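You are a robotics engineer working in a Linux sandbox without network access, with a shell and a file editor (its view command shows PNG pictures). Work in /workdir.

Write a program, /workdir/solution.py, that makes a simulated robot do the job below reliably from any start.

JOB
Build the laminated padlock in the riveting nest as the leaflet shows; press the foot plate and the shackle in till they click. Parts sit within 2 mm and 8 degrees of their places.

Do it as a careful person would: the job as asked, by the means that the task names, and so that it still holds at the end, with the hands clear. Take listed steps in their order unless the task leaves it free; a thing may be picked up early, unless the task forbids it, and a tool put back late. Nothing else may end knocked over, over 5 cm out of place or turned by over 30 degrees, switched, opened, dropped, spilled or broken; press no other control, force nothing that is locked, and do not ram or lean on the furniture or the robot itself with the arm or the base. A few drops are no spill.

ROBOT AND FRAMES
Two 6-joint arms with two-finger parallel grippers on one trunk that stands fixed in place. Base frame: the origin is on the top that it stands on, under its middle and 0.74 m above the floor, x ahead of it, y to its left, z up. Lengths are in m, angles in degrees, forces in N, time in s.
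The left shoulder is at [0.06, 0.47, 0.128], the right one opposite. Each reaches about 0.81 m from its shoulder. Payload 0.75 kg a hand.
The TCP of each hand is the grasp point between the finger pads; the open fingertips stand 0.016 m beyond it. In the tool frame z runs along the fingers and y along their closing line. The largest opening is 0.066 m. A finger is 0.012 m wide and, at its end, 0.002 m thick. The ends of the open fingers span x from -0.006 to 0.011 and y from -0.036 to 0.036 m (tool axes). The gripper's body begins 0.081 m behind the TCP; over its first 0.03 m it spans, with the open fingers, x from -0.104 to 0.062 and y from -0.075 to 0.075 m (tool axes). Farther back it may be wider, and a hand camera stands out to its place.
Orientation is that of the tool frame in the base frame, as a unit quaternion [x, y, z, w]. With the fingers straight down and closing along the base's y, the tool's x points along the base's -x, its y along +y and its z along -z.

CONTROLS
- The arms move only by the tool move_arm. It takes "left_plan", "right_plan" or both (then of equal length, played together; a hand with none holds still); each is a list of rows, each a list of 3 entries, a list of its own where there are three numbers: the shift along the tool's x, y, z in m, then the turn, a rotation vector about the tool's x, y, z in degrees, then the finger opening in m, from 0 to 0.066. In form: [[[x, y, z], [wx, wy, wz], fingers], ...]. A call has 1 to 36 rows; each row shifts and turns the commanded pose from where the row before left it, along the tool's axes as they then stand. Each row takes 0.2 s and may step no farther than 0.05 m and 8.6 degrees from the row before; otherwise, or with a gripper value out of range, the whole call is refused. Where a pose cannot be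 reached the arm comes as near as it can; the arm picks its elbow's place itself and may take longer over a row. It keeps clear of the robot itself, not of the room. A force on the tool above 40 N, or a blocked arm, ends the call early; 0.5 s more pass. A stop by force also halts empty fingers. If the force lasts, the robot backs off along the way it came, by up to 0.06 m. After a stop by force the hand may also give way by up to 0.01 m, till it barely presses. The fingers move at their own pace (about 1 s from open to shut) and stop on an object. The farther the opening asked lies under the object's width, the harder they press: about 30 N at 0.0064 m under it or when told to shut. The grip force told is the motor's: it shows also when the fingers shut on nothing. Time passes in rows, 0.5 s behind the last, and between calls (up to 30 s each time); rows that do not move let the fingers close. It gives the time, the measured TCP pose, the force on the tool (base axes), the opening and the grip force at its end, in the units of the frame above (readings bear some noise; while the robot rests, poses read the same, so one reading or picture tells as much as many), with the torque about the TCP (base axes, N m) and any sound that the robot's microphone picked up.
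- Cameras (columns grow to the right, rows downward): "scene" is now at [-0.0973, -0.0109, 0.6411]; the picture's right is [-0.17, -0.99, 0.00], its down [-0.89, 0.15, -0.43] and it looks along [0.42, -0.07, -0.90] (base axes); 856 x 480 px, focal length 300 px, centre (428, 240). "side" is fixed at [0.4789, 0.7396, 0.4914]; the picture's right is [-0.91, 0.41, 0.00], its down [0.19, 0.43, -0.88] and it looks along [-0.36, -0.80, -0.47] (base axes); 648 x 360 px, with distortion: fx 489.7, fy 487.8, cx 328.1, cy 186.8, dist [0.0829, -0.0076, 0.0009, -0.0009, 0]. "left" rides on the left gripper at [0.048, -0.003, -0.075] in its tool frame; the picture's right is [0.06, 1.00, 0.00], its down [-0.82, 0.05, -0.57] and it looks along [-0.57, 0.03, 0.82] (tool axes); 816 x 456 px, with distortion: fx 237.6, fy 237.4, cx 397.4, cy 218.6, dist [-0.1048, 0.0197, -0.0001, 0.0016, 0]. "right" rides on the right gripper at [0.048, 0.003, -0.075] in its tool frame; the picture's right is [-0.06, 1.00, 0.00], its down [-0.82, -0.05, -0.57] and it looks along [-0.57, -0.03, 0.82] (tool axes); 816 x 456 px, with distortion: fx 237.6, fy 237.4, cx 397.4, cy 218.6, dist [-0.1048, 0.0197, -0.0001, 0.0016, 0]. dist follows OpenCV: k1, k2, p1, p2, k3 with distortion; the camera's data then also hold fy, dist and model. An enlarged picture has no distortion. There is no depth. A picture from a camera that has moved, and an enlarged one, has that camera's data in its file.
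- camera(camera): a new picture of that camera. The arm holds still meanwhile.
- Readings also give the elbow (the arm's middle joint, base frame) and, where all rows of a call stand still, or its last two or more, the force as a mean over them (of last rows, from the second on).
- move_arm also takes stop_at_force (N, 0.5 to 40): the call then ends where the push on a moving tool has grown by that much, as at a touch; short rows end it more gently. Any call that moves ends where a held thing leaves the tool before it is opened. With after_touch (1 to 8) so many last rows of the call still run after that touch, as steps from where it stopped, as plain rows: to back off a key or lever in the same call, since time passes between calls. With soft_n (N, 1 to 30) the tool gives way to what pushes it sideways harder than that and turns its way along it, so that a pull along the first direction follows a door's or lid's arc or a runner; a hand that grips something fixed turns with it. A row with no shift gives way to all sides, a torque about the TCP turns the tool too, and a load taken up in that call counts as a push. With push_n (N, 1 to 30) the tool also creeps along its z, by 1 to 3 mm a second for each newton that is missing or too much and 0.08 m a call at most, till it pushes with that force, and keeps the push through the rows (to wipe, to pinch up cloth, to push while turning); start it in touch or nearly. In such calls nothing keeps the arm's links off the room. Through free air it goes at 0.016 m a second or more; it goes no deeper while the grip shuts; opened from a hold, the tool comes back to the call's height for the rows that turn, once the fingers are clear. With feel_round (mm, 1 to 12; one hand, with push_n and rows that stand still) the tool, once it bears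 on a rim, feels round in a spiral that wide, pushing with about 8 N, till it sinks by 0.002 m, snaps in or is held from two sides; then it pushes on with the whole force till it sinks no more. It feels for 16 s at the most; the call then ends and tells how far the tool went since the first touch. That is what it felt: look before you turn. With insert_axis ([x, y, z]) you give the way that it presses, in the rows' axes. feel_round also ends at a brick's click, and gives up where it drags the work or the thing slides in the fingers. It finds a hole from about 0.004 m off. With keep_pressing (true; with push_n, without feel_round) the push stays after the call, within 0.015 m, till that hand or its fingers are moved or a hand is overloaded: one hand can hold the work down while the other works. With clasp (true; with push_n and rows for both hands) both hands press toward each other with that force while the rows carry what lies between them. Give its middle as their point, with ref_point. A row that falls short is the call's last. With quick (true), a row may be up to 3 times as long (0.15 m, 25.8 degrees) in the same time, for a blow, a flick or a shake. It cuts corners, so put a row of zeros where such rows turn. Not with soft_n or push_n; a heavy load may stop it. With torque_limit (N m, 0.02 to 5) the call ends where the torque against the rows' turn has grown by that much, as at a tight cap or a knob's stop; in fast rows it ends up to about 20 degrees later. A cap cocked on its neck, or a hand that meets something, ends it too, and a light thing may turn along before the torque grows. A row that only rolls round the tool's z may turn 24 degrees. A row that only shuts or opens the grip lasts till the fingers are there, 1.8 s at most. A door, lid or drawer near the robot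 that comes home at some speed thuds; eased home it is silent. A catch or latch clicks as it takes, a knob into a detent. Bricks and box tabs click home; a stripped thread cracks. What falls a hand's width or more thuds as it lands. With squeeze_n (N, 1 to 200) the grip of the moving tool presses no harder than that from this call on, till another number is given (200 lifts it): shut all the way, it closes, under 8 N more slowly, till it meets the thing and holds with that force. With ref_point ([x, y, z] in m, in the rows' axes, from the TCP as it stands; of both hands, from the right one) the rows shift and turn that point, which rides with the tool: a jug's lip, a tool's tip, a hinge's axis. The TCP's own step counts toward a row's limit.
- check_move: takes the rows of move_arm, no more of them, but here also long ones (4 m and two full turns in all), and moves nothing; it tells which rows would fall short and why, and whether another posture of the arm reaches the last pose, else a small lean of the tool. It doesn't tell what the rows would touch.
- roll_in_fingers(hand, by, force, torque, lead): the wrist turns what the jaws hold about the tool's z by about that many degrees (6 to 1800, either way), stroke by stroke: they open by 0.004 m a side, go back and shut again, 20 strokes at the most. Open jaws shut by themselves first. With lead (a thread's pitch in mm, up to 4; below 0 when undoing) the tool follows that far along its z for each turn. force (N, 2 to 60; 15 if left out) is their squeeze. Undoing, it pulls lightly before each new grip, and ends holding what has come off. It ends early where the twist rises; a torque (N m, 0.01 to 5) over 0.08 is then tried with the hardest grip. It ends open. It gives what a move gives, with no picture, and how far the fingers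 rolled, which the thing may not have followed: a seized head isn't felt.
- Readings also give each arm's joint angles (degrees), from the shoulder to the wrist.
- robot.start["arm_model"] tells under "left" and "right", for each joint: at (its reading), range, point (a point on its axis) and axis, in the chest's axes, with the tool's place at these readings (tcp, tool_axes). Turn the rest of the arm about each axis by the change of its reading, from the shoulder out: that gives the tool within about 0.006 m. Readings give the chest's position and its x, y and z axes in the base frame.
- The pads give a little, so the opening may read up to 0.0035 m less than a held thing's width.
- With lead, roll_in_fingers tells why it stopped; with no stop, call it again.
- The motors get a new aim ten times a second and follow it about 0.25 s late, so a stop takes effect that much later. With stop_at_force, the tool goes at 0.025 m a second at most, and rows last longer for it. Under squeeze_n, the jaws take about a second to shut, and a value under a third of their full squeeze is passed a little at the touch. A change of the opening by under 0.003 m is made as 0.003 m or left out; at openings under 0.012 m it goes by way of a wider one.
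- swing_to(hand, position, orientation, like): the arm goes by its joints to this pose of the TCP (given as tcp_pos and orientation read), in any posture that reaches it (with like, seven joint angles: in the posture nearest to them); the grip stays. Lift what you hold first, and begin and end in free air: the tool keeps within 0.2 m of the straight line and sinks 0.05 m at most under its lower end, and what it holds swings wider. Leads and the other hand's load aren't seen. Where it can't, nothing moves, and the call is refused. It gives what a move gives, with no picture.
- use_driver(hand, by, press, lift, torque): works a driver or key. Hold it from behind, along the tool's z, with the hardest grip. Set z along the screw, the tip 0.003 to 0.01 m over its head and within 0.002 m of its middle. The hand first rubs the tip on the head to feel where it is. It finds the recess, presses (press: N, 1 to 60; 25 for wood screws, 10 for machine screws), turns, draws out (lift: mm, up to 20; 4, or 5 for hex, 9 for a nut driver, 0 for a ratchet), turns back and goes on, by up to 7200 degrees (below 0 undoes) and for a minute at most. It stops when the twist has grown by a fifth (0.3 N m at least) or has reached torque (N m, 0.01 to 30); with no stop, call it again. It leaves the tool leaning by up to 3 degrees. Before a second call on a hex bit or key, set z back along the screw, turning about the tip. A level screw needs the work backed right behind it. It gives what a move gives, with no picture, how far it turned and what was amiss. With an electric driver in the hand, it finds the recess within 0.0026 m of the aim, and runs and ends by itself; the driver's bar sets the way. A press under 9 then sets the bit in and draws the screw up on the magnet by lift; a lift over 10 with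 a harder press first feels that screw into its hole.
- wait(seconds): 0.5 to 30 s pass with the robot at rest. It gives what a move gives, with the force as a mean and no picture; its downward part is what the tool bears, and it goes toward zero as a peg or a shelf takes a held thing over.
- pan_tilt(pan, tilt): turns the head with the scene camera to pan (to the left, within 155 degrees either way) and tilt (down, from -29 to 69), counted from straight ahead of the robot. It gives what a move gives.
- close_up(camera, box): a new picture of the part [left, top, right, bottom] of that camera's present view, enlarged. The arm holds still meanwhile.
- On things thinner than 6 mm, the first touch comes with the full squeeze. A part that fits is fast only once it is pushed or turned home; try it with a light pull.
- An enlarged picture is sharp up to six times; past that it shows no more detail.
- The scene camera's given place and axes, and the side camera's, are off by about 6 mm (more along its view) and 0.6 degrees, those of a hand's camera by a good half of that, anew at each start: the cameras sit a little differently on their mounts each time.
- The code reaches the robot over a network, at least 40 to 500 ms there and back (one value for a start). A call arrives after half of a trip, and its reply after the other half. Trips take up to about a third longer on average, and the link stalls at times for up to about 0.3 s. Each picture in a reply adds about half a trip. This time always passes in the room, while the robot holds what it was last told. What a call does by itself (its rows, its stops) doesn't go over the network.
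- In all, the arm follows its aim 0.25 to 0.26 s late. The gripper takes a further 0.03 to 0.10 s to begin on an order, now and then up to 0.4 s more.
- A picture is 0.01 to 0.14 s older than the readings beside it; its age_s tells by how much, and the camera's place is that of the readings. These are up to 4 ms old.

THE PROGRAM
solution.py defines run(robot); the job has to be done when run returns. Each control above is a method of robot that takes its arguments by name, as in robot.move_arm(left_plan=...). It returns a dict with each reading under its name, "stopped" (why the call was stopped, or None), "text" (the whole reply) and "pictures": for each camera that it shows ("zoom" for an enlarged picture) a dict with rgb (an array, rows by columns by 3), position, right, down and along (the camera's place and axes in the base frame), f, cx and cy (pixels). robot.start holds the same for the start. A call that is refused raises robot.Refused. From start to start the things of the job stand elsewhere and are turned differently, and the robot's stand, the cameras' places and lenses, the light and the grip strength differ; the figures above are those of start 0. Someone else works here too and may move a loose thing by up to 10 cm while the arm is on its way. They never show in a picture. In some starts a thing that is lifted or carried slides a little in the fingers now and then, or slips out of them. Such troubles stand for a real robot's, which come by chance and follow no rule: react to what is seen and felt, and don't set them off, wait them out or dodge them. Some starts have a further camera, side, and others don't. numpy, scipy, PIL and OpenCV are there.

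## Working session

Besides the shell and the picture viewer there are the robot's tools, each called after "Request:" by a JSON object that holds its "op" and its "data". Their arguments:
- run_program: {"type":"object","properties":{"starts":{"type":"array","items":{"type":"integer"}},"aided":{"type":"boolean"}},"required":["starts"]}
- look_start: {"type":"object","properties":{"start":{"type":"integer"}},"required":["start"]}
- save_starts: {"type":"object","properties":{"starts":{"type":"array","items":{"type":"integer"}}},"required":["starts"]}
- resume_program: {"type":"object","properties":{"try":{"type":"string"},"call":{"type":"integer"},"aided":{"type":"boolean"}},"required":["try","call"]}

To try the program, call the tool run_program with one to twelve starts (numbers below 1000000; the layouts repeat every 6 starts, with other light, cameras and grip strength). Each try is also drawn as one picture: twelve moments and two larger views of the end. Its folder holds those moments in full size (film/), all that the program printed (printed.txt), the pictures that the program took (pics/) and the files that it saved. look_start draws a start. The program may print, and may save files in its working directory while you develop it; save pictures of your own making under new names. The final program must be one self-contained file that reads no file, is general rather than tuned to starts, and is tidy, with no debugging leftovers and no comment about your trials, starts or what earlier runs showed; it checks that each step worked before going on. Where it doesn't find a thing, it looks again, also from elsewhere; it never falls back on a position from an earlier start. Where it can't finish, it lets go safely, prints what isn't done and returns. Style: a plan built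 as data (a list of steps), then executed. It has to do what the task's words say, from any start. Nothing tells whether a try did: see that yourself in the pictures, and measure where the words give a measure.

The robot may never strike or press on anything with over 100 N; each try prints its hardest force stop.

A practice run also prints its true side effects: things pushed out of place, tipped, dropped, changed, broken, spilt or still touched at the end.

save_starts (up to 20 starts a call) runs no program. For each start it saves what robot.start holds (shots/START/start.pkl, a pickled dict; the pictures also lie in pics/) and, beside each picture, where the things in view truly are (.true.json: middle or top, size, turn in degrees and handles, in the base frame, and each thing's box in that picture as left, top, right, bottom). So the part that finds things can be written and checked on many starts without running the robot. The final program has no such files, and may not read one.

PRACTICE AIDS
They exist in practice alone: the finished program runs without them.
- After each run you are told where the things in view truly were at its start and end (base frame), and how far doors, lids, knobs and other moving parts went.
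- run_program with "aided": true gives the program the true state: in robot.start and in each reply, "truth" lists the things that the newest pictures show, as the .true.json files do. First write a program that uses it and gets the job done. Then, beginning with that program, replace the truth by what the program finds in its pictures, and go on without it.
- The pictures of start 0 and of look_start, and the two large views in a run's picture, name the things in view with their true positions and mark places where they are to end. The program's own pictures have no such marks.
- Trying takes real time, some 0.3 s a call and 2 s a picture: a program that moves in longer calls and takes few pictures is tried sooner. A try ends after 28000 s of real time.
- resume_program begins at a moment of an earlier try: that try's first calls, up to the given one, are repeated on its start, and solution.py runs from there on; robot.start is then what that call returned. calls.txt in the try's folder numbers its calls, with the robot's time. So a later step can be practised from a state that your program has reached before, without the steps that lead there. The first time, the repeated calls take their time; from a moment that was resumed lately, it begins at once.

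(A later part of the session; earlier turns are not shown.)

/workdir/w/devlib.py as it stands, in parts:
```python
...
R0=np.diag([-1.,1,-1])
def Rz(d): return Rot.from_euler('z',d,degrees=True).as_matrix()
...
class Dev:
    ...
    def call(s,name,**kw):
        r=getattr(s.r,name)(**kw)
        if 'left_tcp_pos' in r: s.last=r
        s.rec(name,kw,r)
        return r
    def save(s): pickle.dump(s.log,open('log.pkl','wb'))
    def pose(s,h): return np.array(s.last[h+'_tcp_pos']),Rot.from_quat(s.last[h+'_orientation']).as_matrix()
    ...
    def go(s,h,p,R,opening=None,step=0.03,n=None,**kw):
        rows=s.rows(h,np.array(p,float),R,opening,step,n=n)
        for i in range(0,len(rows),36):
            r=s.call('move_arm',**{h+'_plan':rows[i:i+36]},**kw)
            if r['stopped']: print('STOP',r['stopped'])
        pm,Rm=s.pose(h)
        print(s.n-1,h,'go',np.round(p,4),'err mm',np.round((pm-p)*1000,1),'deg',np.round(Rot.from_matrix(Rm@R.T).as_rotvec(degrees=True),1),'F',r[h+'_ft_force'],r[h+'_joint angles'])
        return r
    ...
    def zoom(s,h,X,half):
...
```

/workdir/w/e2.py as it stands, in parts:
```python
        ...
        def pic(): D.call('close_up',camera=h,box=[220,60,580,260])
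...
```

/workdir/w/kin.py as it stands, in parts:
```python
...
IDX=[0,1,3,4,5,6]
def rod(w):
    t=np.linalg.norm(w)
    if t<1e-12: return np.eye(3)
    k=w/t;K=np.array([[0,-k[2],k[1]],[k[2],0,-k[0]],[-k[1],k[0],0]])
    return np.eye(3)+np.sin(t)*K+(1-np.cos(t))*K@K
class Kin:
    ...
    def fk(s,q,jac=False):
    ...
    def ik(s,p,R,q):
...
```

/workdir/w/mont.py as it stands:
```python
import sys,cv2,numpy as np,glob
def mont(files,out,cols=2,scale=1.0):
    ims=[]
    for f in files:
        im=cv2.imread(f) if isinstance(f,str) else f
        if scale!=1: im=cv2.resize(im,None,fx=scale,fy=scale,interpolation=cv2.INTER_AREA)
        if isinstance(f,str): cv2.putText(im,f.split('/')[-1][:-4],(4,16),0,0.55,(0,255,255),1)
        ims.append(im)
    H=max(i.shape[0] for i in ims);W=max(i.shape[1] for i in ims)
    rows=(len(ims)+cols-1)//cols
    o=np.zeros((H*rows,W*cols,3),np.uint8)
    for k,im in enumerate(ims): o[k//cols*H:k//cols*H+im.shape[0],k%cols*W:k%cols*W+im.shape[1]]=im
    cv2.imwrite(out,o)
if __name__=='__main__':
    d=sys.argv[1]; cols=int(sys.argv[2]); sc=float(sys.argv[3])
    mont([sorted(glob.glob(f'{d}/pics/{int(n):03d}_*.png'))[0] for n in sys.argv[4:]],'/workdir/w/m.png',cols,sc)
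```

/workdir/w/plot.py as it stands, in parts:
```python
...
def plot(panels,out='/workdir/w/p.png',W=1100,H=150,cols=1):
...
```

View /workdir/w/p.png

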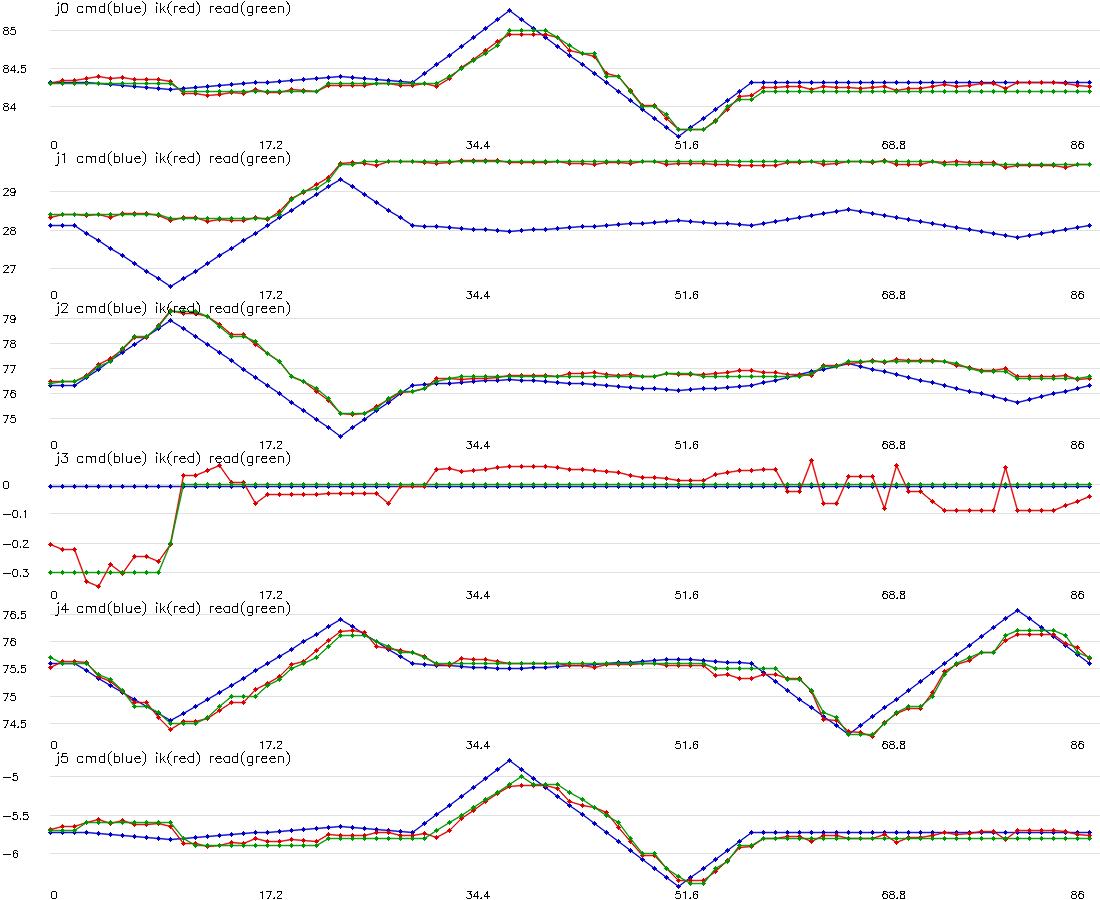

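```bash
cd /workdir
cat > w/vis0.py <<'EOF'
import numpy as np,cv2,json
from kin import rod
from scipy.spatial.transform import Rotation as Rot
def T(R=np.eye(3),p=(0,0,0)):
    M=np.eye(4);M[:3,:3]=R;M[:3,3]=p;return M
def inv(M): return T(M[:3,:3].T,-M[:3,:3].T@M[:3,3])
def rz(d): return rod(np.array([0,0,np.radians(d)]))
def app(M,P): return P@M[:3,:3].T+M[:3,3]
class View:
    def __init__(s,pic):
        s.rgb=pic['rgb'];s.f=pic['f'];s.c=np.array([pic['cx'],pic['cy']],float)
        s.pose=T(Rot.from_matrix(np.c_[pic['right'],pic['down'],pic['along']]).as_matrix(),np.array(pic['position'])*1000)
        s.img=cv2.GaussianBlur(np.sqrt(s.rgb.astype(np.float32)+4),(0,0),0.8)
    def px(s,P): return P[...,:2]/P[...,2:]*s.f+s.c
def load(run,n):
    import glob
    f=sorted(glob.glob(f'{run}/pics/{n:03d}_*.png'))[0]
    d=json.load(open(f[:-4]+'.json'));d['rgb']=cv2.imread(f)[:,:,::-1].copy();return View(d)
def rrect(a,b,r,n=8):
    P=[]
    for k,(sx,sy) in enumerate([(1,1),(-1,1),(-1,-1),(1,-1)]):
        t=np.linspace(0,np.pi/2,n)+k*np.pi/2
        P.append(np.c_[sx*(a-r)+r*np.cos(t),sy*(b-r)+r*np.sin(t)])
    return np.vstack(P)
def circle(x,y,r,n=24):
    t=np.arange(n)*2*np.pi/n;return np.c_[x+r*np.cos(t),y+r*np.sin(t)]
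def loop(P,z,step=1.0):
    Q=np.vstack([P,P[:1]]);d=np.linalg.norm(np.diff(Q,axis=0),axis=1);s=np.r_[0,np.cumsum(d)]
    n=max(8,int(round(s[-1]/step)));t=(np.arange(n)+.5)*s[-1]/n;i=np.searchsorted(s,t)-1
    tan=(Q[i+1]-Q[i])/d[i,None];p=Q[i]+tan*(t-s[i])[:,None]
    return np.c_[p,np.full(n,z),tan,np.zeros(n)]
def profiles(v,uv,n,L):
    k=np.arange(-L-1,L+2,dtype=np.float32);t=np.c_[-n[:,1],n[:,0]];acc=0
    for o in(-2,0,2):
        g=(uv+o*t)[:,None]+n[:,None]*k[None,:,None]
        acc=acc+cv2.remap(v.img,g.astype(np.float32),None,cv2.INTER_LINEAR,borderMode=cv2.BORDER_REPLICATE)
    return np.linalg.norm(acc[:,2:]-acc[:,:-2],axis=2)/6
def match(v,M,E,L):
    P=app(M,E[:,:3]);uv=v.px(P);t=v.px(P+0.01*E[:,3:6]@M[:3,:3].T)-uv;t/=np.linalg.norm(t,axis=1)[:,None];n=np.c_[t[:,1],-t[:,0]]
    g=profiles(v,uv,n,L);k=np.arange(-L,L+1)
    pk=np.zeros_like(g);pk[:,1:-1]=g[:,1:-1]*((g[:,1:-1]>=g[:,2:])&(g[:,1:-1]>g[:,:-2]))
    i=np.clip(np.argmax(np.sqrt(pk)*np.exp(-.5*(k/(L*.6))**2),axis=1),1,2*L-1);r=np.arange(len(i))
    a,b,c=g[r,i-1],g[r,i],g[r,i+1];d=k[i]+np.clip(.5*(a-c)/np.minimum(a-2*b+c,-1e-6),-.5,.5)
    H,W=v.img.shape[:2];ok=(uv[:,0]>3)&(uv[:,0]<W-3)&(uv[:,1]>3)&(uv[:,1]<H-3)
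    return uv,n,d,ok*b**2/(b**2+0.08**2)
def step(M,x): return M@T(rod(x[3:]),x[:3])
def fit(v,M,E,Ls=(30,20,12,8,5,4,3,3)):
    for L in Ls:
        uv,n,d,w=match(v,M,E,L);q=uv+n*d[:,None]
        for it in range(4):
            uv=v.px(app(M,E[:,:3]));r=((q-uv)*n).sum(1)
            J=np.array([((v.px(app(step(M,np.eye(6)[k]*1e-4),E[:,:3]))-uv)*n).sum(1)/1e-4 for k in range(6)]).T
            ww=w/(1+(r/(L/4))**2)**2
            M=step(M,np.linalg.solve(J.T@(J*ww[:,None])+np.diag([1,1,1,3000,3000,3000])*L*L/400,J.T@(ww*r)))
    return M,np.mean(w*(np.abs(r)<1.2)),np.sqrt((ww*r*r).sum()/ww.sum())
def draw(v,M,E,im=None,col=(0,0,255)):
    im=v.rgb[:,:,::-1].copy() if im is None else im
    for u in v.px(app(M,E[:,:3])): cv2.circle(im,(int(round(u[0]*16)),int(round(u[1]*16))),14,col,-1,cv2.LINE_AA,4)
    return im
def ortho(v,M,z,a,b,s,grid=5):
    X,Y=np.meshgrid(np.arange(-a*s,a*s+1)/s,-np.arange(-b*s,b*s+1)/s)
    uv=v.px(app(M,np.dstack([X,Y,X*0+z])))
    im=cv2.remap(v.rgb[:,:,::-1].copy(),uv.astype(np.float32),None,cv2.INTER_CUBIC)
    if grid:
        for x in range(-a//grid*grid,a+1,grid):
            for y in range(-b//grid*grid,b+1,grid): cv2.circle(im,(int((x+a)*s),int((b-y)*s)),1,(0,255,255) if x and y else (0,0,255),-1)
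    return im
def pnp(v,obj,img):
    K=np.array([[v.f,0,v.c[0]],[0,v.f,v.c[1]],[0,0,1]])
    ok,r,t=cv2.solvePnP(np.array(obj,float),np.array(img,float),K,None,flags=cv2.SOLVEPNP_SQPNP)
    return T(rod(r[:,0]),t[:,0])
EOF
cat > w/a3.py <<'EOF'
import sys;sys.path.insert(0,'w')
from vis0 import *
from mont import mont
np.set_printoptions(precision=2,suppress=True,linewidth=200)
R='runs/003_start0'
out=[]
for n,pts,truth in [(58,[(320,46),(441,49),(428,303),(336,301)],(25,-305,22,175)),(69,[(1205-816,85),(1309-816,86),(1297-816,344),(1198-816,340)],(260,-254,22,-167)),(78,[(372,84),(478,83),(468,347),(368,345)],(229,-71,22,-173))]:
    v=load(R,n)
    M=pnp(v,[(26,10.5,0),(26,-10.5,0),(-26,-10.5,0),(-26,10.5,0)],pts)
    E=loop(rrect(32,16,8),0)
    M,s,e=fit(v,M,E,(10,6,4,3,3))
    W=v.pose@M
    print(n,s,e,W[:3,3],truth,Rot.from_matrix(W[:3,:3]).as_euler('xyz',degrees=True))
    out.append(ortho(v,M,0,36,20,12))
v=load(R,9)
M=pnp(v,[(34.5,18.5,12),(34.5,-18.5,12),(-34.5,-18.5,12),(-34.5,18.5,12)],[(235,80),(396,70),(420,374),(260,386)])
M,s,e=fit(v,M,loop(rrect(34.5,18.5,10.5),11.7),(10,6,4,3,3));print(s,e,(v.pose@M)[:3,3]);out.append(ortho(v,M,12,36,20,12))
mont(out,'w/m.png',2)
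EOF
python3 w/a3.py
```

```text
58 0.8865751 0.17539176812170937 [  13.54 -309.45   22.81] (25, -305, 22, 175) [  0.17  -3.33 170.08]
69 0.9859345 0.1658578276347217 [ 256.39 -249.17   26.  ] (260, -254, 22, -167) [  -2.57   -1.15 -172.03]
78 0.9675396 0.24612631473239577 [225.68 -67.73  28.6 ] (229, -71, 22, -173) [  -3.16   -3.3  -177.35]
0.99487555 0.16621526241906756 [180.21 230.55 -10.87]
```

View /workdir/w/m.png

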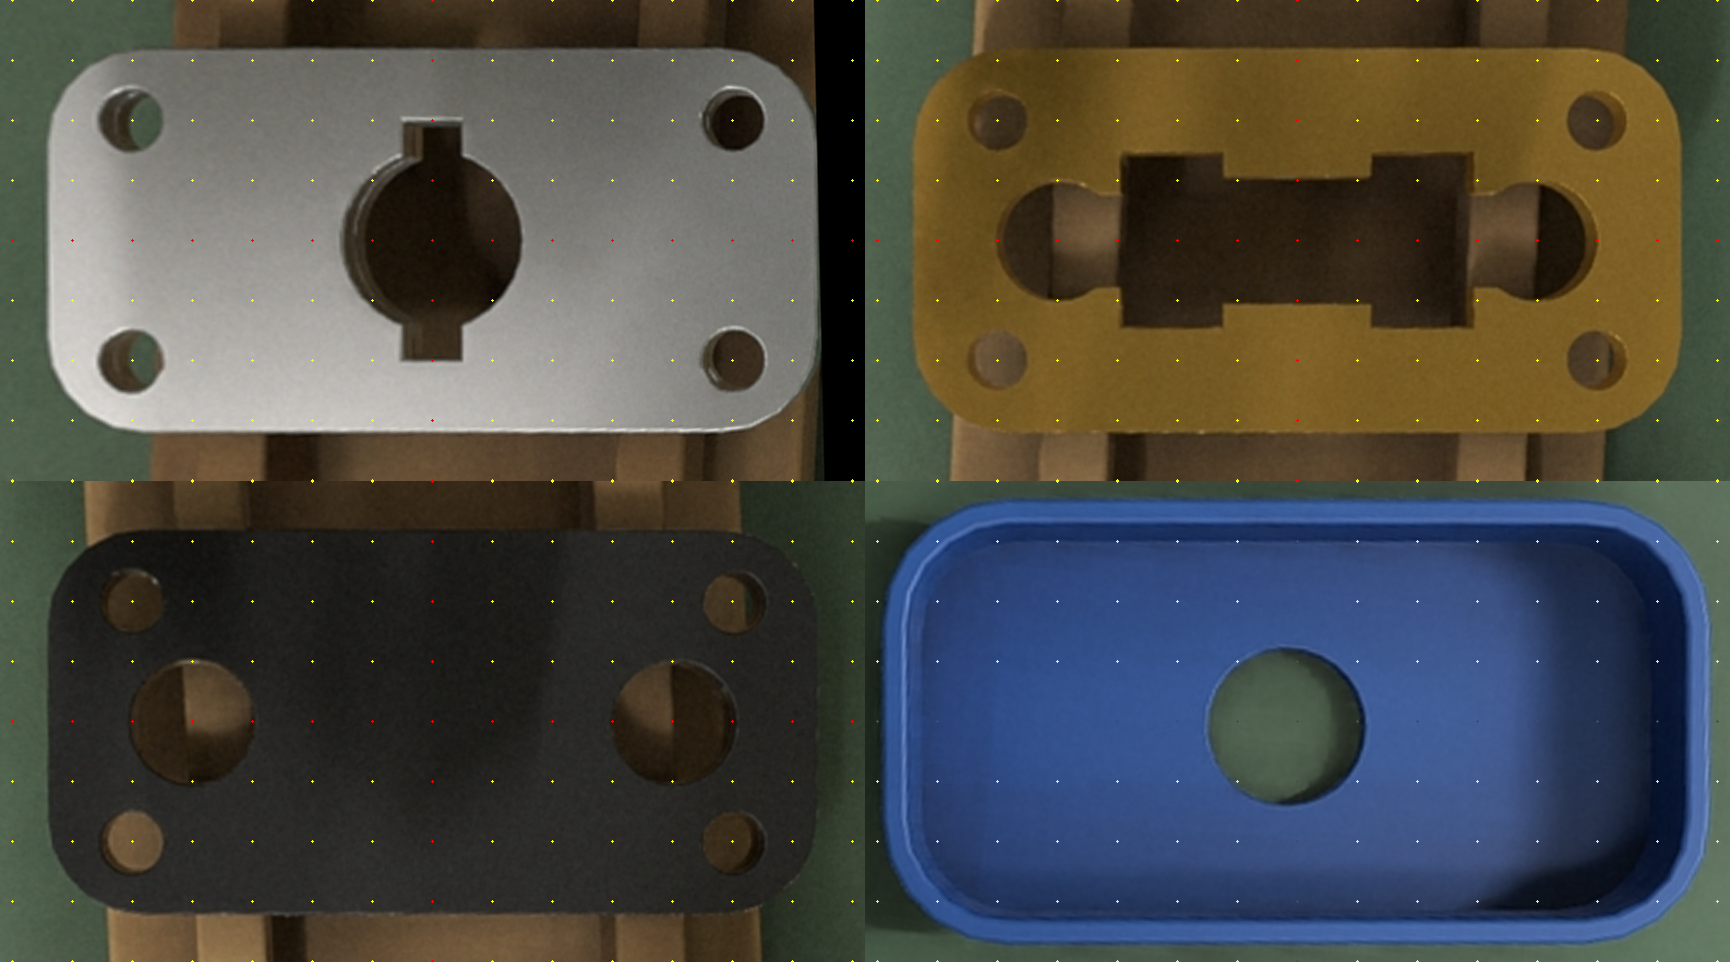

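```bash
cd /workdir; cat > w/a4.py <<'EOF'
import sys;sys.path.insert(0,'w')
from vis0 import *
from mont import mont
np.set_printoptions(precision=2,suppress=True,linewidth=200)
R='runs/003_start0'
out=[]
for n,pts in [(86,[(1161-816,89),(1323-816,79),(1320-816,345),(1171-816,346)]),(84,[(338,24),(570,24),(517,348),(363,343)])]:
    v=load(R,n)
    best=[]
    for b in np.arange(23,26,0.25):
        M=pnp(v,[(41,b,0),(41,-b,0),(-41,-b,0),(-41,b,0)],pts)
        M,s,e=fit(v,M,loop(rrect(41,b,0.01,2),0),(4,3,3));best.append((e,b,M))
    e,b,M=min(best,key=lambda x:x[0]);W=v.pose@M
    print(n,b,e,W[:3,3],Rot.from_matrix(W[:3,:3]).as_euler('xyz',degrees=True))
    out.append(ortho(v,M,0,60,40,7))
out.append(load('runs/004_start0',5).rgb[:,:,::-1].copy())
mont(out,'w/m.png',2)
EOF
ls runs/004_start0/pics | head -12| tail -4; python3 w/a4.py
```

```text
005_zoom.json
005_zoom.png
009_zoom.json
009_zoom.png
86 25.0 0.08770002288448817 [103.11   7.73  22.65] [ -3.06   1.41 -92.06]
84 25.0 0.06446089225530091 [99.1   2.74 20.16] [ -3.72   0.72 -93.79]
```

View /workdir/w/m.png

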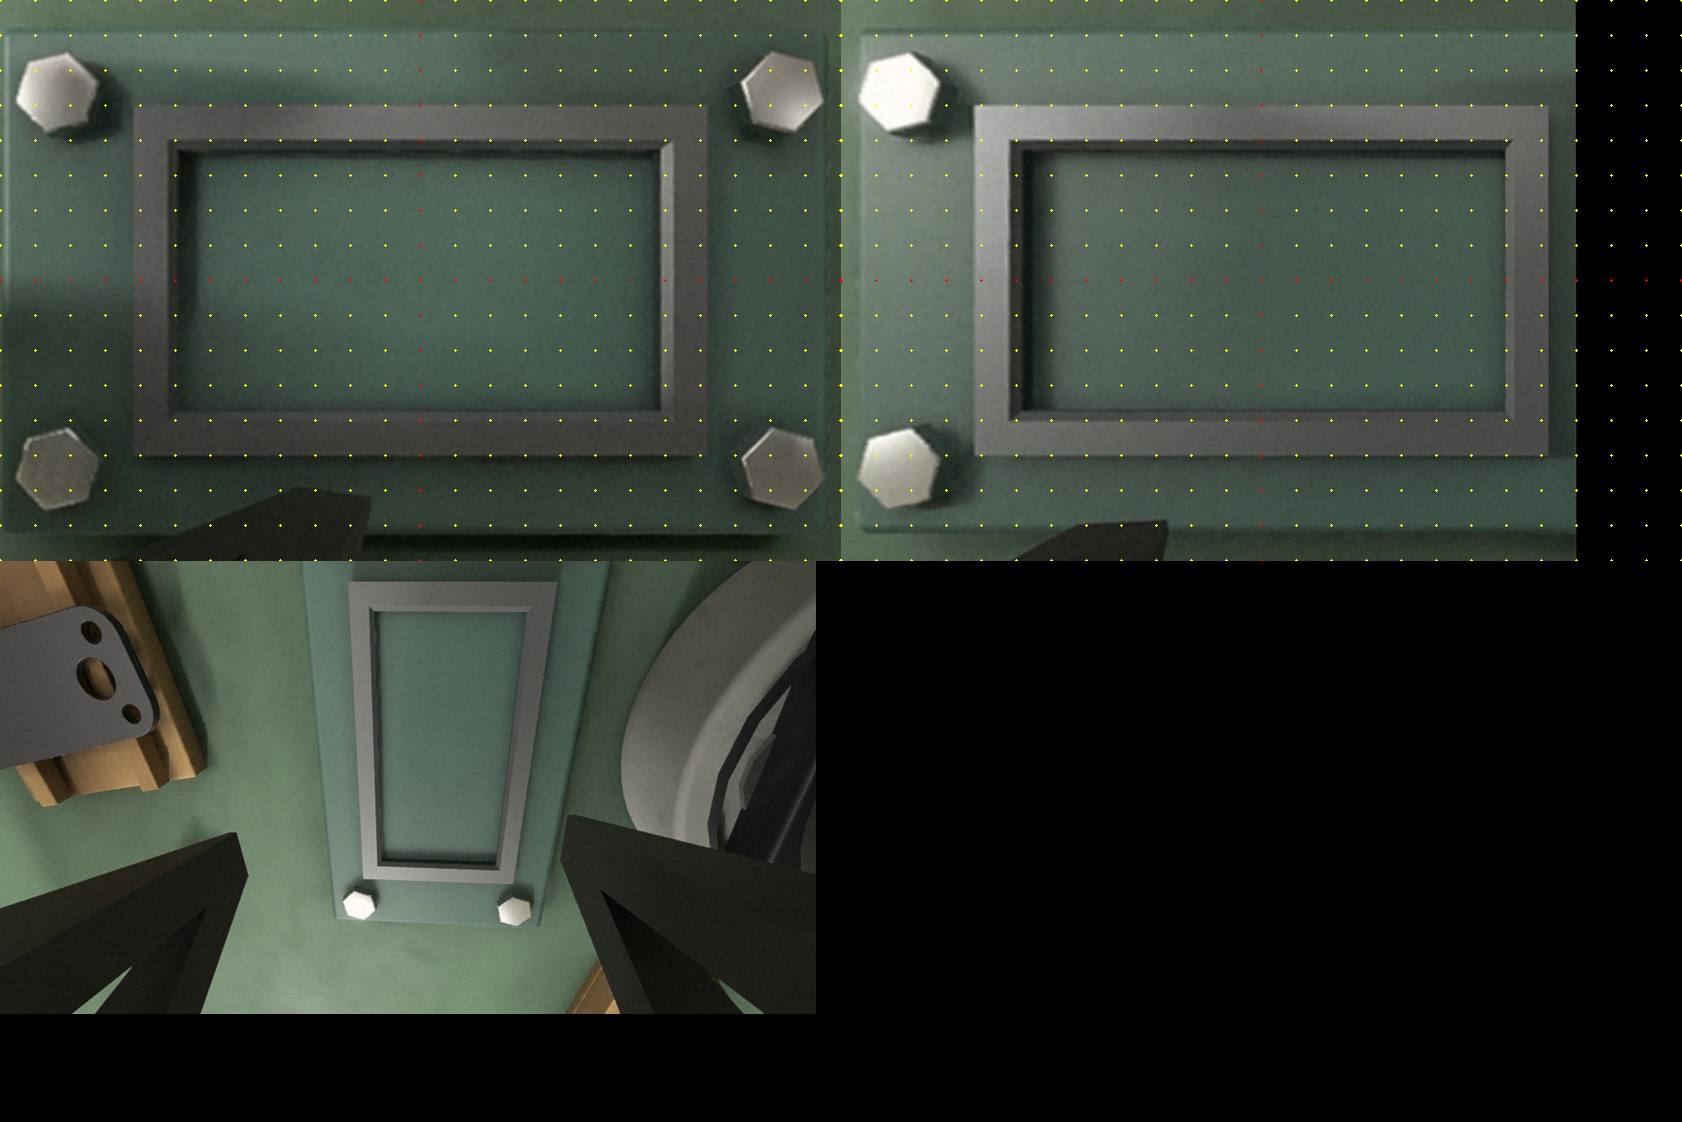

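```bash
cd /workdir; cat > w/a5.py <<'EOF'
import sys,glob;sys.path.insert(0,'w')
from vis0 import *
from plot import plot
np.set_printoptions(precision=2,suppress=True,linewidth=200)
R='runs/004_start0'
ns=sorted(int(f.split('/')[-1][:3]) for f in glob.glob(R+'/pics/*zoom.png'))
E=loop(rrect(41,25,0.01,2),0)
v=load(R,ns[0]);M=pnp(v,[(41,25,0),(41,-25,0),(-41,-25,0),(-41,25,0)],[(348,21),(557,21),(513,322),(363,317)])
M,s,e=fit(v,M,E,(4,3,3));W=v.pose@M;W0=W.copy()
N=T(rz(Rot.from_matrix(W[:3,:3]).as_euler('xyz',degrees=True)[2]),W[:3,3])
tip=np.array([0,-22,100.])
A=[];B=[];RA=[];RB=[]
for n in ns:
    v=load(R,n);M,s,e=fit(v,inv(v.pose)@W,E,(10,6,4,3,3));W=v.pose@M
    C=N@inv(M)
    if n==ns[0]: C0=C;V0=v.pose
    A.append(app(C,tip)-app(C0,tip));B.append(app(v.pose,tip)-app(V0,tip))
    RA.append(Rot.from_matrix(C[:3,:3]@C0[:3,:3].T).as_rotvec(degrees=True));RB.append(Rot.from_matrix(v.pose[:3,:3]@V0[:3,:3].T).as_rotvec(degrees=True))
A,B,RA,RB=map(np.array,(A,B,RA,RB))
P=[]
for k in range(3): P+=[('xyz'[k]+' true blue, read red',[A[:,k],B[:,k]]),('diff',[A[:,k]-B[:,k]])]
for k in range(3): P+=[('rot '+'xyz'[k],[RA[:,k],RB[:,k]]),('diff',[RA[:,k]-RB[:,k]])]
plot(P,W=600,H=140,cols=2)
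EOF
python3 w/a5.py
```

```text
(no output)
```

View /workdir/w/p.png

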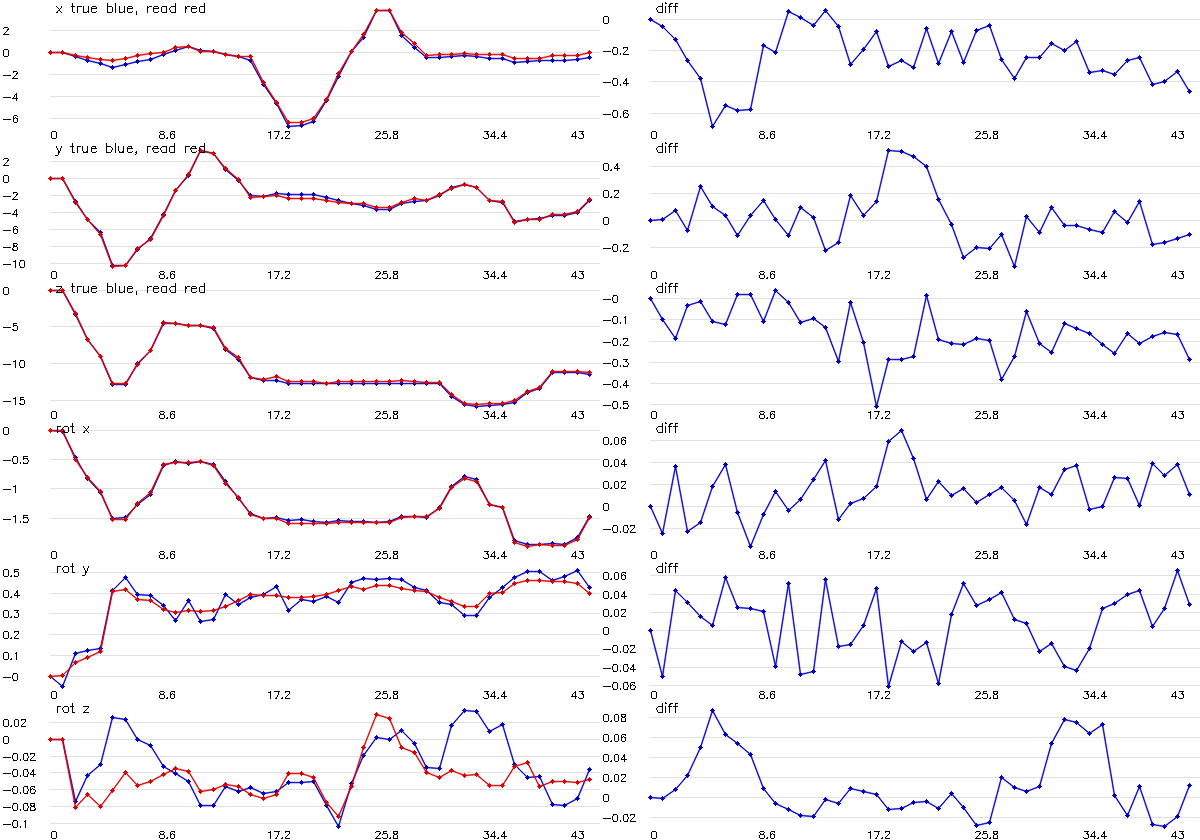

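```bash
cd /workdir
cat > w/e3.py <<'EOF'
def run(robot):
    D=Dev(robot)
    h='right'
    K=Kin(robot.start,h)
    out={}
    try:
        X=np.array([0.108,0.012,0.09])
        D.go('left',[0.3,0.35,0.25],R0)
        D.go(h,[X[0]+0.02,X[1],0.16],Rz(90)@R0)
        D.call('swing_to',hand=h,position=X.tolist(),orientation=Rot.from_matrix(Rz(90)@R0).as_quat().tolist())
        def meas():
            p,R=D.pose(h); return K.ik(p,R,np.radians(D.last[h+'_joint angles'])[IDX])
        q0=K.ik(X,Rz(90)@R0,meas()); cur=[q0.copy()]
        def send(qs,tag):
            rows=[]
            for q in qs:
                p0,Ra=K.fk(cur[0]);p1,Rb=K.fk(q);cur[0]=q.copy()
                rows.append([(Ra.T@(p1-p0)).tolist(),Rot.from_matrix(Ra.T@Rb).as_rotvec(degrees=True).tolist(),0.066])
            D.call('move_arm',right_plan=rows)
            out.setdefault(tag,[]).append((np.degrees(q-q0),np.degrees(meas()-q0),D.pose(h)[0]*1000,D.last['clock']))
        for j,st in((0,0.03),(2,0.06),(3,0.05),(4,0.04)):
            q=q0.copy()
            for sg,n in((1,25),(-1,40),(1,15)):
                for i in range(n):
                    q[j]+=np.radians(sg*st);send([q],('stair',j))
        rng=np.random.default_rng(0)
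        amp=np.radians([0.5,1.2,0.7,0.6,0.55,0.5])
        for i in range(25):
            q=q0+np.radians(rng.uniform(-0.6,0.6,6))
            send([q+amp*a*(-1)**k for k,a in enumerate(np.linspace(1.3,0.2,16))]+[q],('dither',0))
        for i in range(25):
            q=q0+np.radians(rng.uniform(-0.6,0.6,6))
            send([q-np.radians([1,2,1.5,1,1,1])*a for a in (1,1,1,0.8,0.6,0.45,0.3,0.2,0.1,0)],('ramp',0))
    finally:
        pickle.dump(out,open('out.pkl','wb'))
EOF
cat w/kin.py w/devlib.py w/e3.py > solution.py
```

```text
(no output)
```

Request:
{"op": "run_program", "data": {"starts": [0,6]}}

```text
start 0: the program ran to its end; ended at 497 s after 373 calls; force stops 0; side effects: none; picture: runs/005_start0/film.png
truly, at the start (base frame, m): padlock bumper middle [0.198, 0.227, 0.006], turned 78.0 degrees; bore plate middle [0.025, -0.305, 0.02], turned 175.0 degrees; bore plate middle [0.034, -0.244, 0.02], turned 170.0 degrees; bore plate middle [0.043, -0.182, 0.02], turned 173.0 degrees; bore plate middle [0.052, -0.121, 0.02], turned 169.0 degrees; latch plate middle [0.26, -0.254, 0.02], turned -167.0 degrees; latch plate middle [0.25, -0.193, 0.02], turned -172.0 degrees; latch plate middle [0.24, -0.132, 0.02], turned -169.0 degrees; shackle plate middle [0.229, -0.071, 0.02], turned -173.0 degrees; shackle plate middle [0.219, -0.01, 0.02], turned -167.0 degrees; padlock core middle [0.198, 0.064, 0.011], turned 108.0 degrees; padlock cam middle [0.106, 0.221, 0.006], turned 103.0 degrees; locking dog middle [0.159, 0.305, 0.006], turned 73.0 degrees; locking dog middle [0.028, 0.297, 0.006], turned 61.0 degrees; riveted foot plate middle [0.304, 0.237, 0.022], turned 111.0 degrees; padlock shackle middle [0.025,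 0.144, 0.043], turned 77.0 degrees
truly, at the end (base frame, m): padlock bumper middle [0.198, 0.227, 0.006], turned 78.0 degrees; bore plate middle [0.025, -0.305, 0.02], turned 175.0 degrees; bore plate middle [0.034, -0.244, 0.02], turned 170.0 degrees; bore plate middle [0.043, -0.182, 0.02], turned 173.0 degrees; bore plate middle [0.052, -0.121, 0.02], turned 169.0 degrees; latch plate middle [0.26, -0.254, 0.02], turned -167.0 degrees; latch plate middle [0.25, -0.193, 0.02], turned -172.0 degrees; latch plate middle [0.24, -0.132, 0.02], turned -169.0 degrees; shackle plate middle [0.229, -0.071, 0.02], turned -173.0 degrees; shackle plate middle [0.219, -0.01, 0.02], turned -167.0 degrees; padlock core middle [0.198, 0.064, 0.011], turned 108.0 degrees; padlock cam middle [0.106, 0.221, 0.006], turned 103.0 degrees; locking dog middle [0.159, 0.305, 0.006], turned 73.0 degrees; locking dog middle [0.028, 0.297, 0.006], turned 61.0 degrees; riveted foot plate middle [0.304, 0.237, 0.022], turned 111.0 degrees; padlock shackle middle [0.025, 0.144, 0.043], turned 77.0 degrees
1 left go [0.3  0.35 0.25] err mm [ 3.2 -1.3  1.1] deg [ 0.   0.1 -0.1] F [7.1, -3.8, 2.7] [26.4, -16.4, 0.0, 102.9, 0.1, 93.6, 26.3]
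2 right go [0.128 0.012 0.16 ] err mm [ 0.3 -4.2 -2.1] deg [-0.2 -0.6 -0.1] F [-1.1, -13.0, -3.7] [82.2, 25.6, 0.0, 67.3, -0.7, 87.3, -7.8]

start 6: the program ran to its end; ended at 437 s after 373 calls; force stops 0; side effects: none; picture: runs/005_start6/film.png
truly, at the start (base frame, m): padlock bumper middle [0.198, 0.227, 0.006], turned 78.0 degrees; bore plate middle [0.025, -0.305, 0.02], turned 175.0 degrees; bore plate middle [0.034, -0.244, 0.02], turned 170.0 degrees; bore plate middle [0.043, -0.182, 0.02], turned 173.0 degrees; bore plate middle [0.052, -0.121, 0.02], turned 169.0 degrees; latch plate middle [0.26, -0.254, 0.02], turned -167.0 degrees; latch plate middle [0.25, -0.193, 0.02], turned -172.0 degrees; latch plate middle [0.24, -0.132, 0.02], turned -169.0 degrees; shackle plate middle [0.229, -0.071, 0.02], turned -173.0 degrees; shackle plate middle [0.219, -0.01, 0.02], turned -167.0 degrees; padlock core middle [0.198, 0.064, 0.011], turned 108.0 degrees; padlock cam middle [0.106, 0.221, 0.006], turned 103.0 degrees; locking dog middle [0.159, 0.305, 0.006], turned 73.0 degrees; locking dog middle [0.028, 0.297, 0.006], turned 61.0 degrees; riveted foot plate middle [0.304, 0.237, 0.022], turned 111.0 degrees; padlock shackle middle [0.025, 0.144, 0.043], turned 77.0 degrees
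truly, at the end (base frame, m): padlock bumper middle [0.198, 0.227, 0.006], turned 78.0 degrees; bore plate middle [0.025, -0.305, 0.02], turned 175.0 degrees; bore plate middle [0.034, -0.244, 0.02], turned 170.0 degrees; bore plate middle [0.043, -0.182, 0.02], turned 173.0 degrees; bore plate middle [0.052, -0.121, 0.02], turned 169.0 degrees; latch plate middle [0.26, -0.254, 0.02], turned -167.0 degrees; latch plate middle [0.25, -0.193, 0.02], turned -172.0 degrees; latch plate middle [0.24, -0.132, 0.02], turned -169.0 degrees; shackle plate middle [0.229, -0.071, 0.02], turned -173.0 degrees; shackle plate middle [0.219, -0.01, 0.02], turned -167.0 degrees; padlock core middle [0.198, 0.064, 0.011], turned 108.0 degrees; padlock cam middle [0.106, 0.221, 0.006], turned 103.0 degrees; locking dog middle [0.159, 0.305, 0.006], turned 73.0 degrees; locking dog middle [0.028, 0.297, 0.006], turned 61.0 degrees; riveted foot plate middle [0.304, 0.237, 0.022], turned 111.0 degrees; padlock shackle middle [0.025, 0.144, 0.043], turned 77.0 degrees
1 left go [0.3  0.35 0.25] err mm [ 2.3 -1.3 -0.4] deg [ 0.1  0.1 -0.1] F [8.1, -4.0, 3.7] [26.6, -16.5, 0.0, 103.3, 0.0, 93.4, 26.4]
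2 right go [0.128 0.012 0.16 ] err mm [-0.5  1.4 -1.9] deg [-0.4 -0.6 -0.4] F [1.8, 13.8, 3.6] [82.3, 27.0, 0.0, 64.9, -0.6, 88.5, -7.3]
```

```bash
cd /workdir; cat > w/a6.py <<'EOF'
import sys,glob,pickle;sys.path.insert(0,'w')
import numpy as np
from plot import plot
np.set_printoptions(precision=2,suppress=True,linewidth=200)
P=[]
runs=sorted(glob.glob('runs/*/out.pkl'))[-2:]
O=[pickle.load(open(f,'rb')) for f in runs]
for j in(0,2,3,4):
    for o in O:
        d=o[('stair',j)];P.append((f'j{j}',[[x[0][j] for x in d],[x[1][j] for x in d]]))
plot(P,W=700,H=220,cols=2)
for o in O:
    for k in('dither','ramp'):
        d=np.array([x[1]-x[0] for x in o[(k,0)]]);print(k,d.mean(0),d.std(0),o[(k,0)][5][3]-o[(k,0)][4][3])
EOF
python3 w/a6.py
```

```text
dither [ 0.02  1.2   0.34 -0.07  0.08  0.08] [0.07 0.19 0.24 0.09 0.23 0.11] 4.199999999999989
ramp [-0.21  0.18  0.19 -0.07 -0.07 -0.07] [0.08 0.13 0.22 0.1  0.15 0.14] 2.8000000000000114
dither [-0.02  1.2   0.42 -0.02  0.08  0.04] [0.04 0.15 0.16 0.1  0.18 0.16] 4.0
ramp [-0.18  0.17  0.16 -0.12  0.    0.  ] [0.08 0.09 0.17 0.14 0.13 0.15] 2.599999999999966
```

View /workdir/w/p.png

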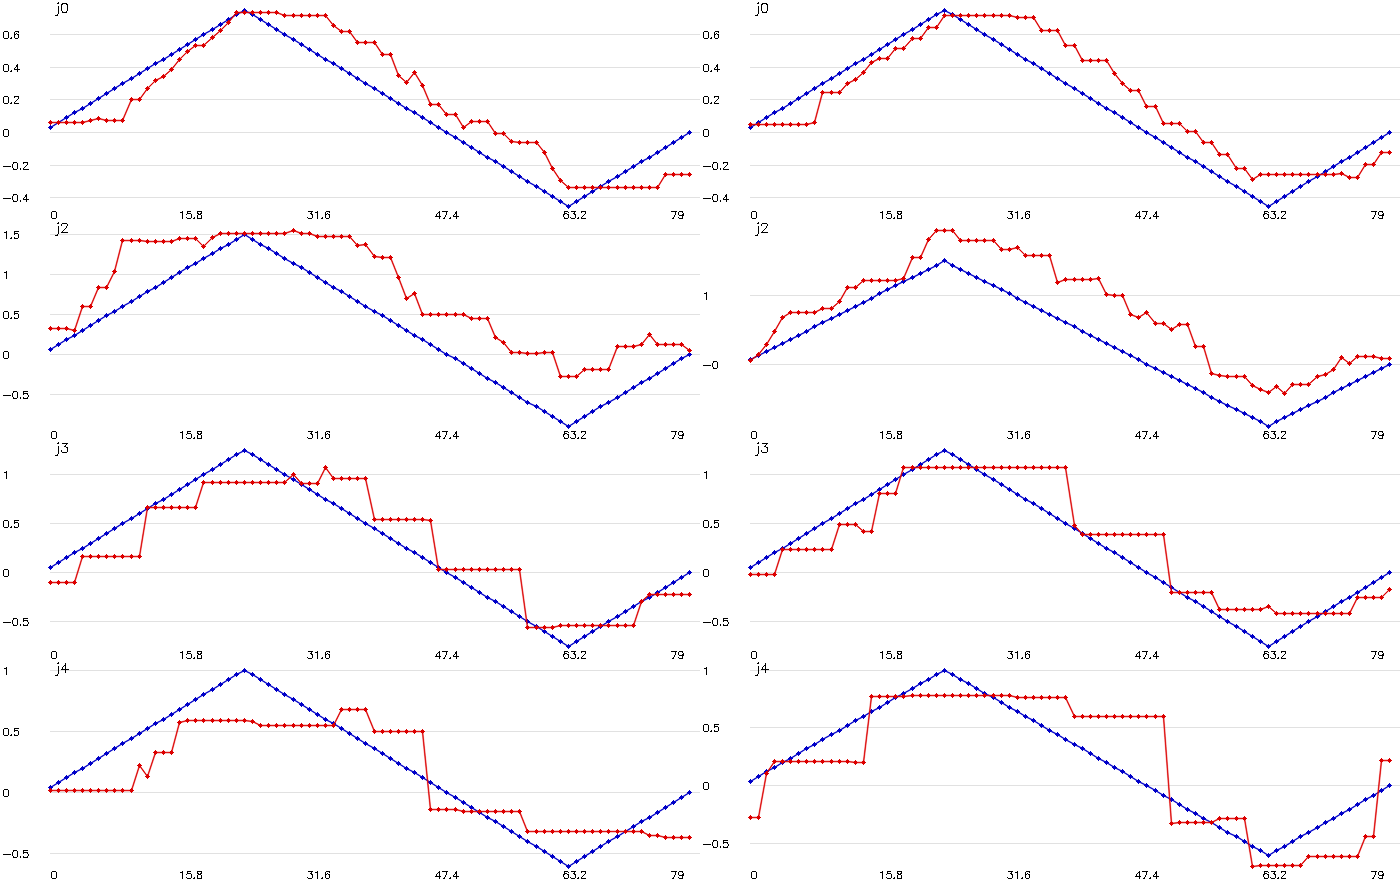

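```bash
cd /workdir; cat > w/a6.py <<'EOF'
import sys,glob,pickle;sys.path.insert(0,'w')
import numpy as np
from plot import plot
np.set_printoptions(precision=2,suppress=True,linewidth=200)
P=[]
runs=sorted(glob.glob('runs/*/out.pkl'))[-2:]
O=[pickle.load(open(f,'rb')) for f in runs]
for o in O:
    d=sum([o[('stair',j)] for j in(0,2,3,4)],[])
    for j in range(6): P.append((f'j{j}',[[x[0][j] for x in d],[x[1][j] for x in d]]))
P=[P[i//2+6*(i%2)] for i in range(12)]
plot(P,W=850,H=160,cols=2)
EOF
python3 w/a6.py
```

```text
(no output)
```

View /workdir/w/p.png

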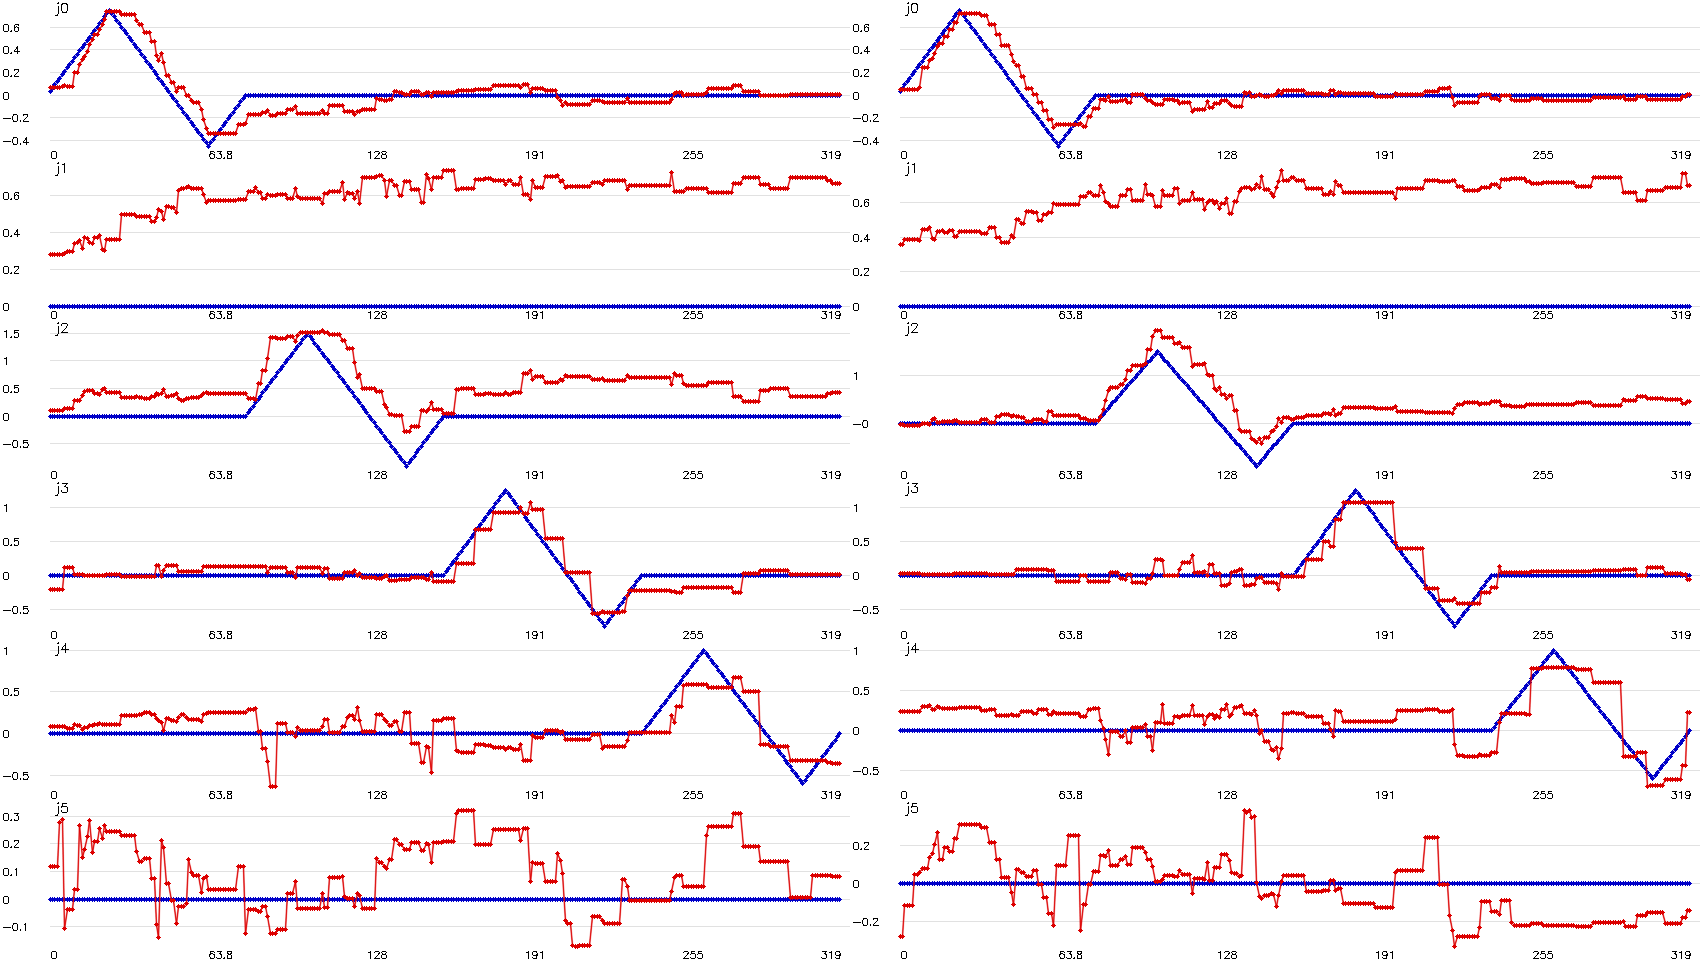

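```bash
cd /workdir; cat > w/e4.py <<'EOF'
def run(robot):
    D=Dev(robot)
    h='right'
    K=Kin(robot.start,h)
    out=[]
    try:
        X=np.array([0.108,0.012,0.09])
        D.go('left',[0.3,0.35,0.25],R0)
        D.go(h,[X[0]+0.02,X[1],0.16],Rz(90)@R0)
        D.call('swing_to',hand=h,position=X.tolist(),orientation=Rot.from_matrix(Rz(90)@R0).as_quat().tolist())
        def meas():
            p,R=D.pose(h); return K.ik(p,R,np.radians(D.last[h+'_joint angles'])[IDX])
        q0=K.ik(X,Rz(90)@R0,meas()); c=[X.copy(),Rz(90)@R0]
        def send(d,w,tag):
            D.call('move_arm',right_plan=[[list(map(float,d)),list(map(float,w)),0.066]])
            c[0]=c[0]+c[1]@d;c[1]=c[1]@rod(np.radians(w))
            out.append((np.degrees(K.ik(*c,q0)-q0),np.degrees(meas()-q0),np.array(D.last[h+'_joint angles'])[IDX]-np.degrees(q0),tag))
        Z=[0,0,0]
        for i in range(15): send(Z,Z,0)
        for i in range(25): send(Z,[0,0,0.001*(-1)**i],1)
        for i in range(25): send([0,0.00001*(-1)**i,0],Z,2)
        for i in range(25): send([0,0.0002*(-1)**i,0],Z,3)
        for i in range(25): send([0,0.001*(-1)**i,0],Z,4)
        for i in range(25): send(Z,[0,0,0.1*(-1)**i],5)
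        for i in range(25): send(Z,[0,0,1*(-1)**i],6)
        for i in range(30): send(Z,[0,0,0.05],7)
        for i in range(30): send([0.0002,0,0],Z,8)
        for i in range(30): send([0,0,0.0002],Z,9)
    finally:
        pickle.dump(out,open('out.pkl','wb'));D.save()
EOF
cat w/kin.py w/devlib.py w/e4.py > solution.py; cat > w/a6.py <<'EOF'
import sys,glob,pickle;sys.path.insert(0,'w')
import numpy as np
from plot import plot
P=[]
d=pickle.load(open(sorted(glob.glob('runs/*/out.pkl'))[-1],'rb'))
for j in range(6): P.append((f'j{j}',[[x[0][j] for x in d],[x[1][j] for x in d],[x[2][j] for x in d]]))
P.append(('tag',[[x[3] for x in d]]))
plot(P,W=1500,H=140)
EOF
```

```text
(no output)
```

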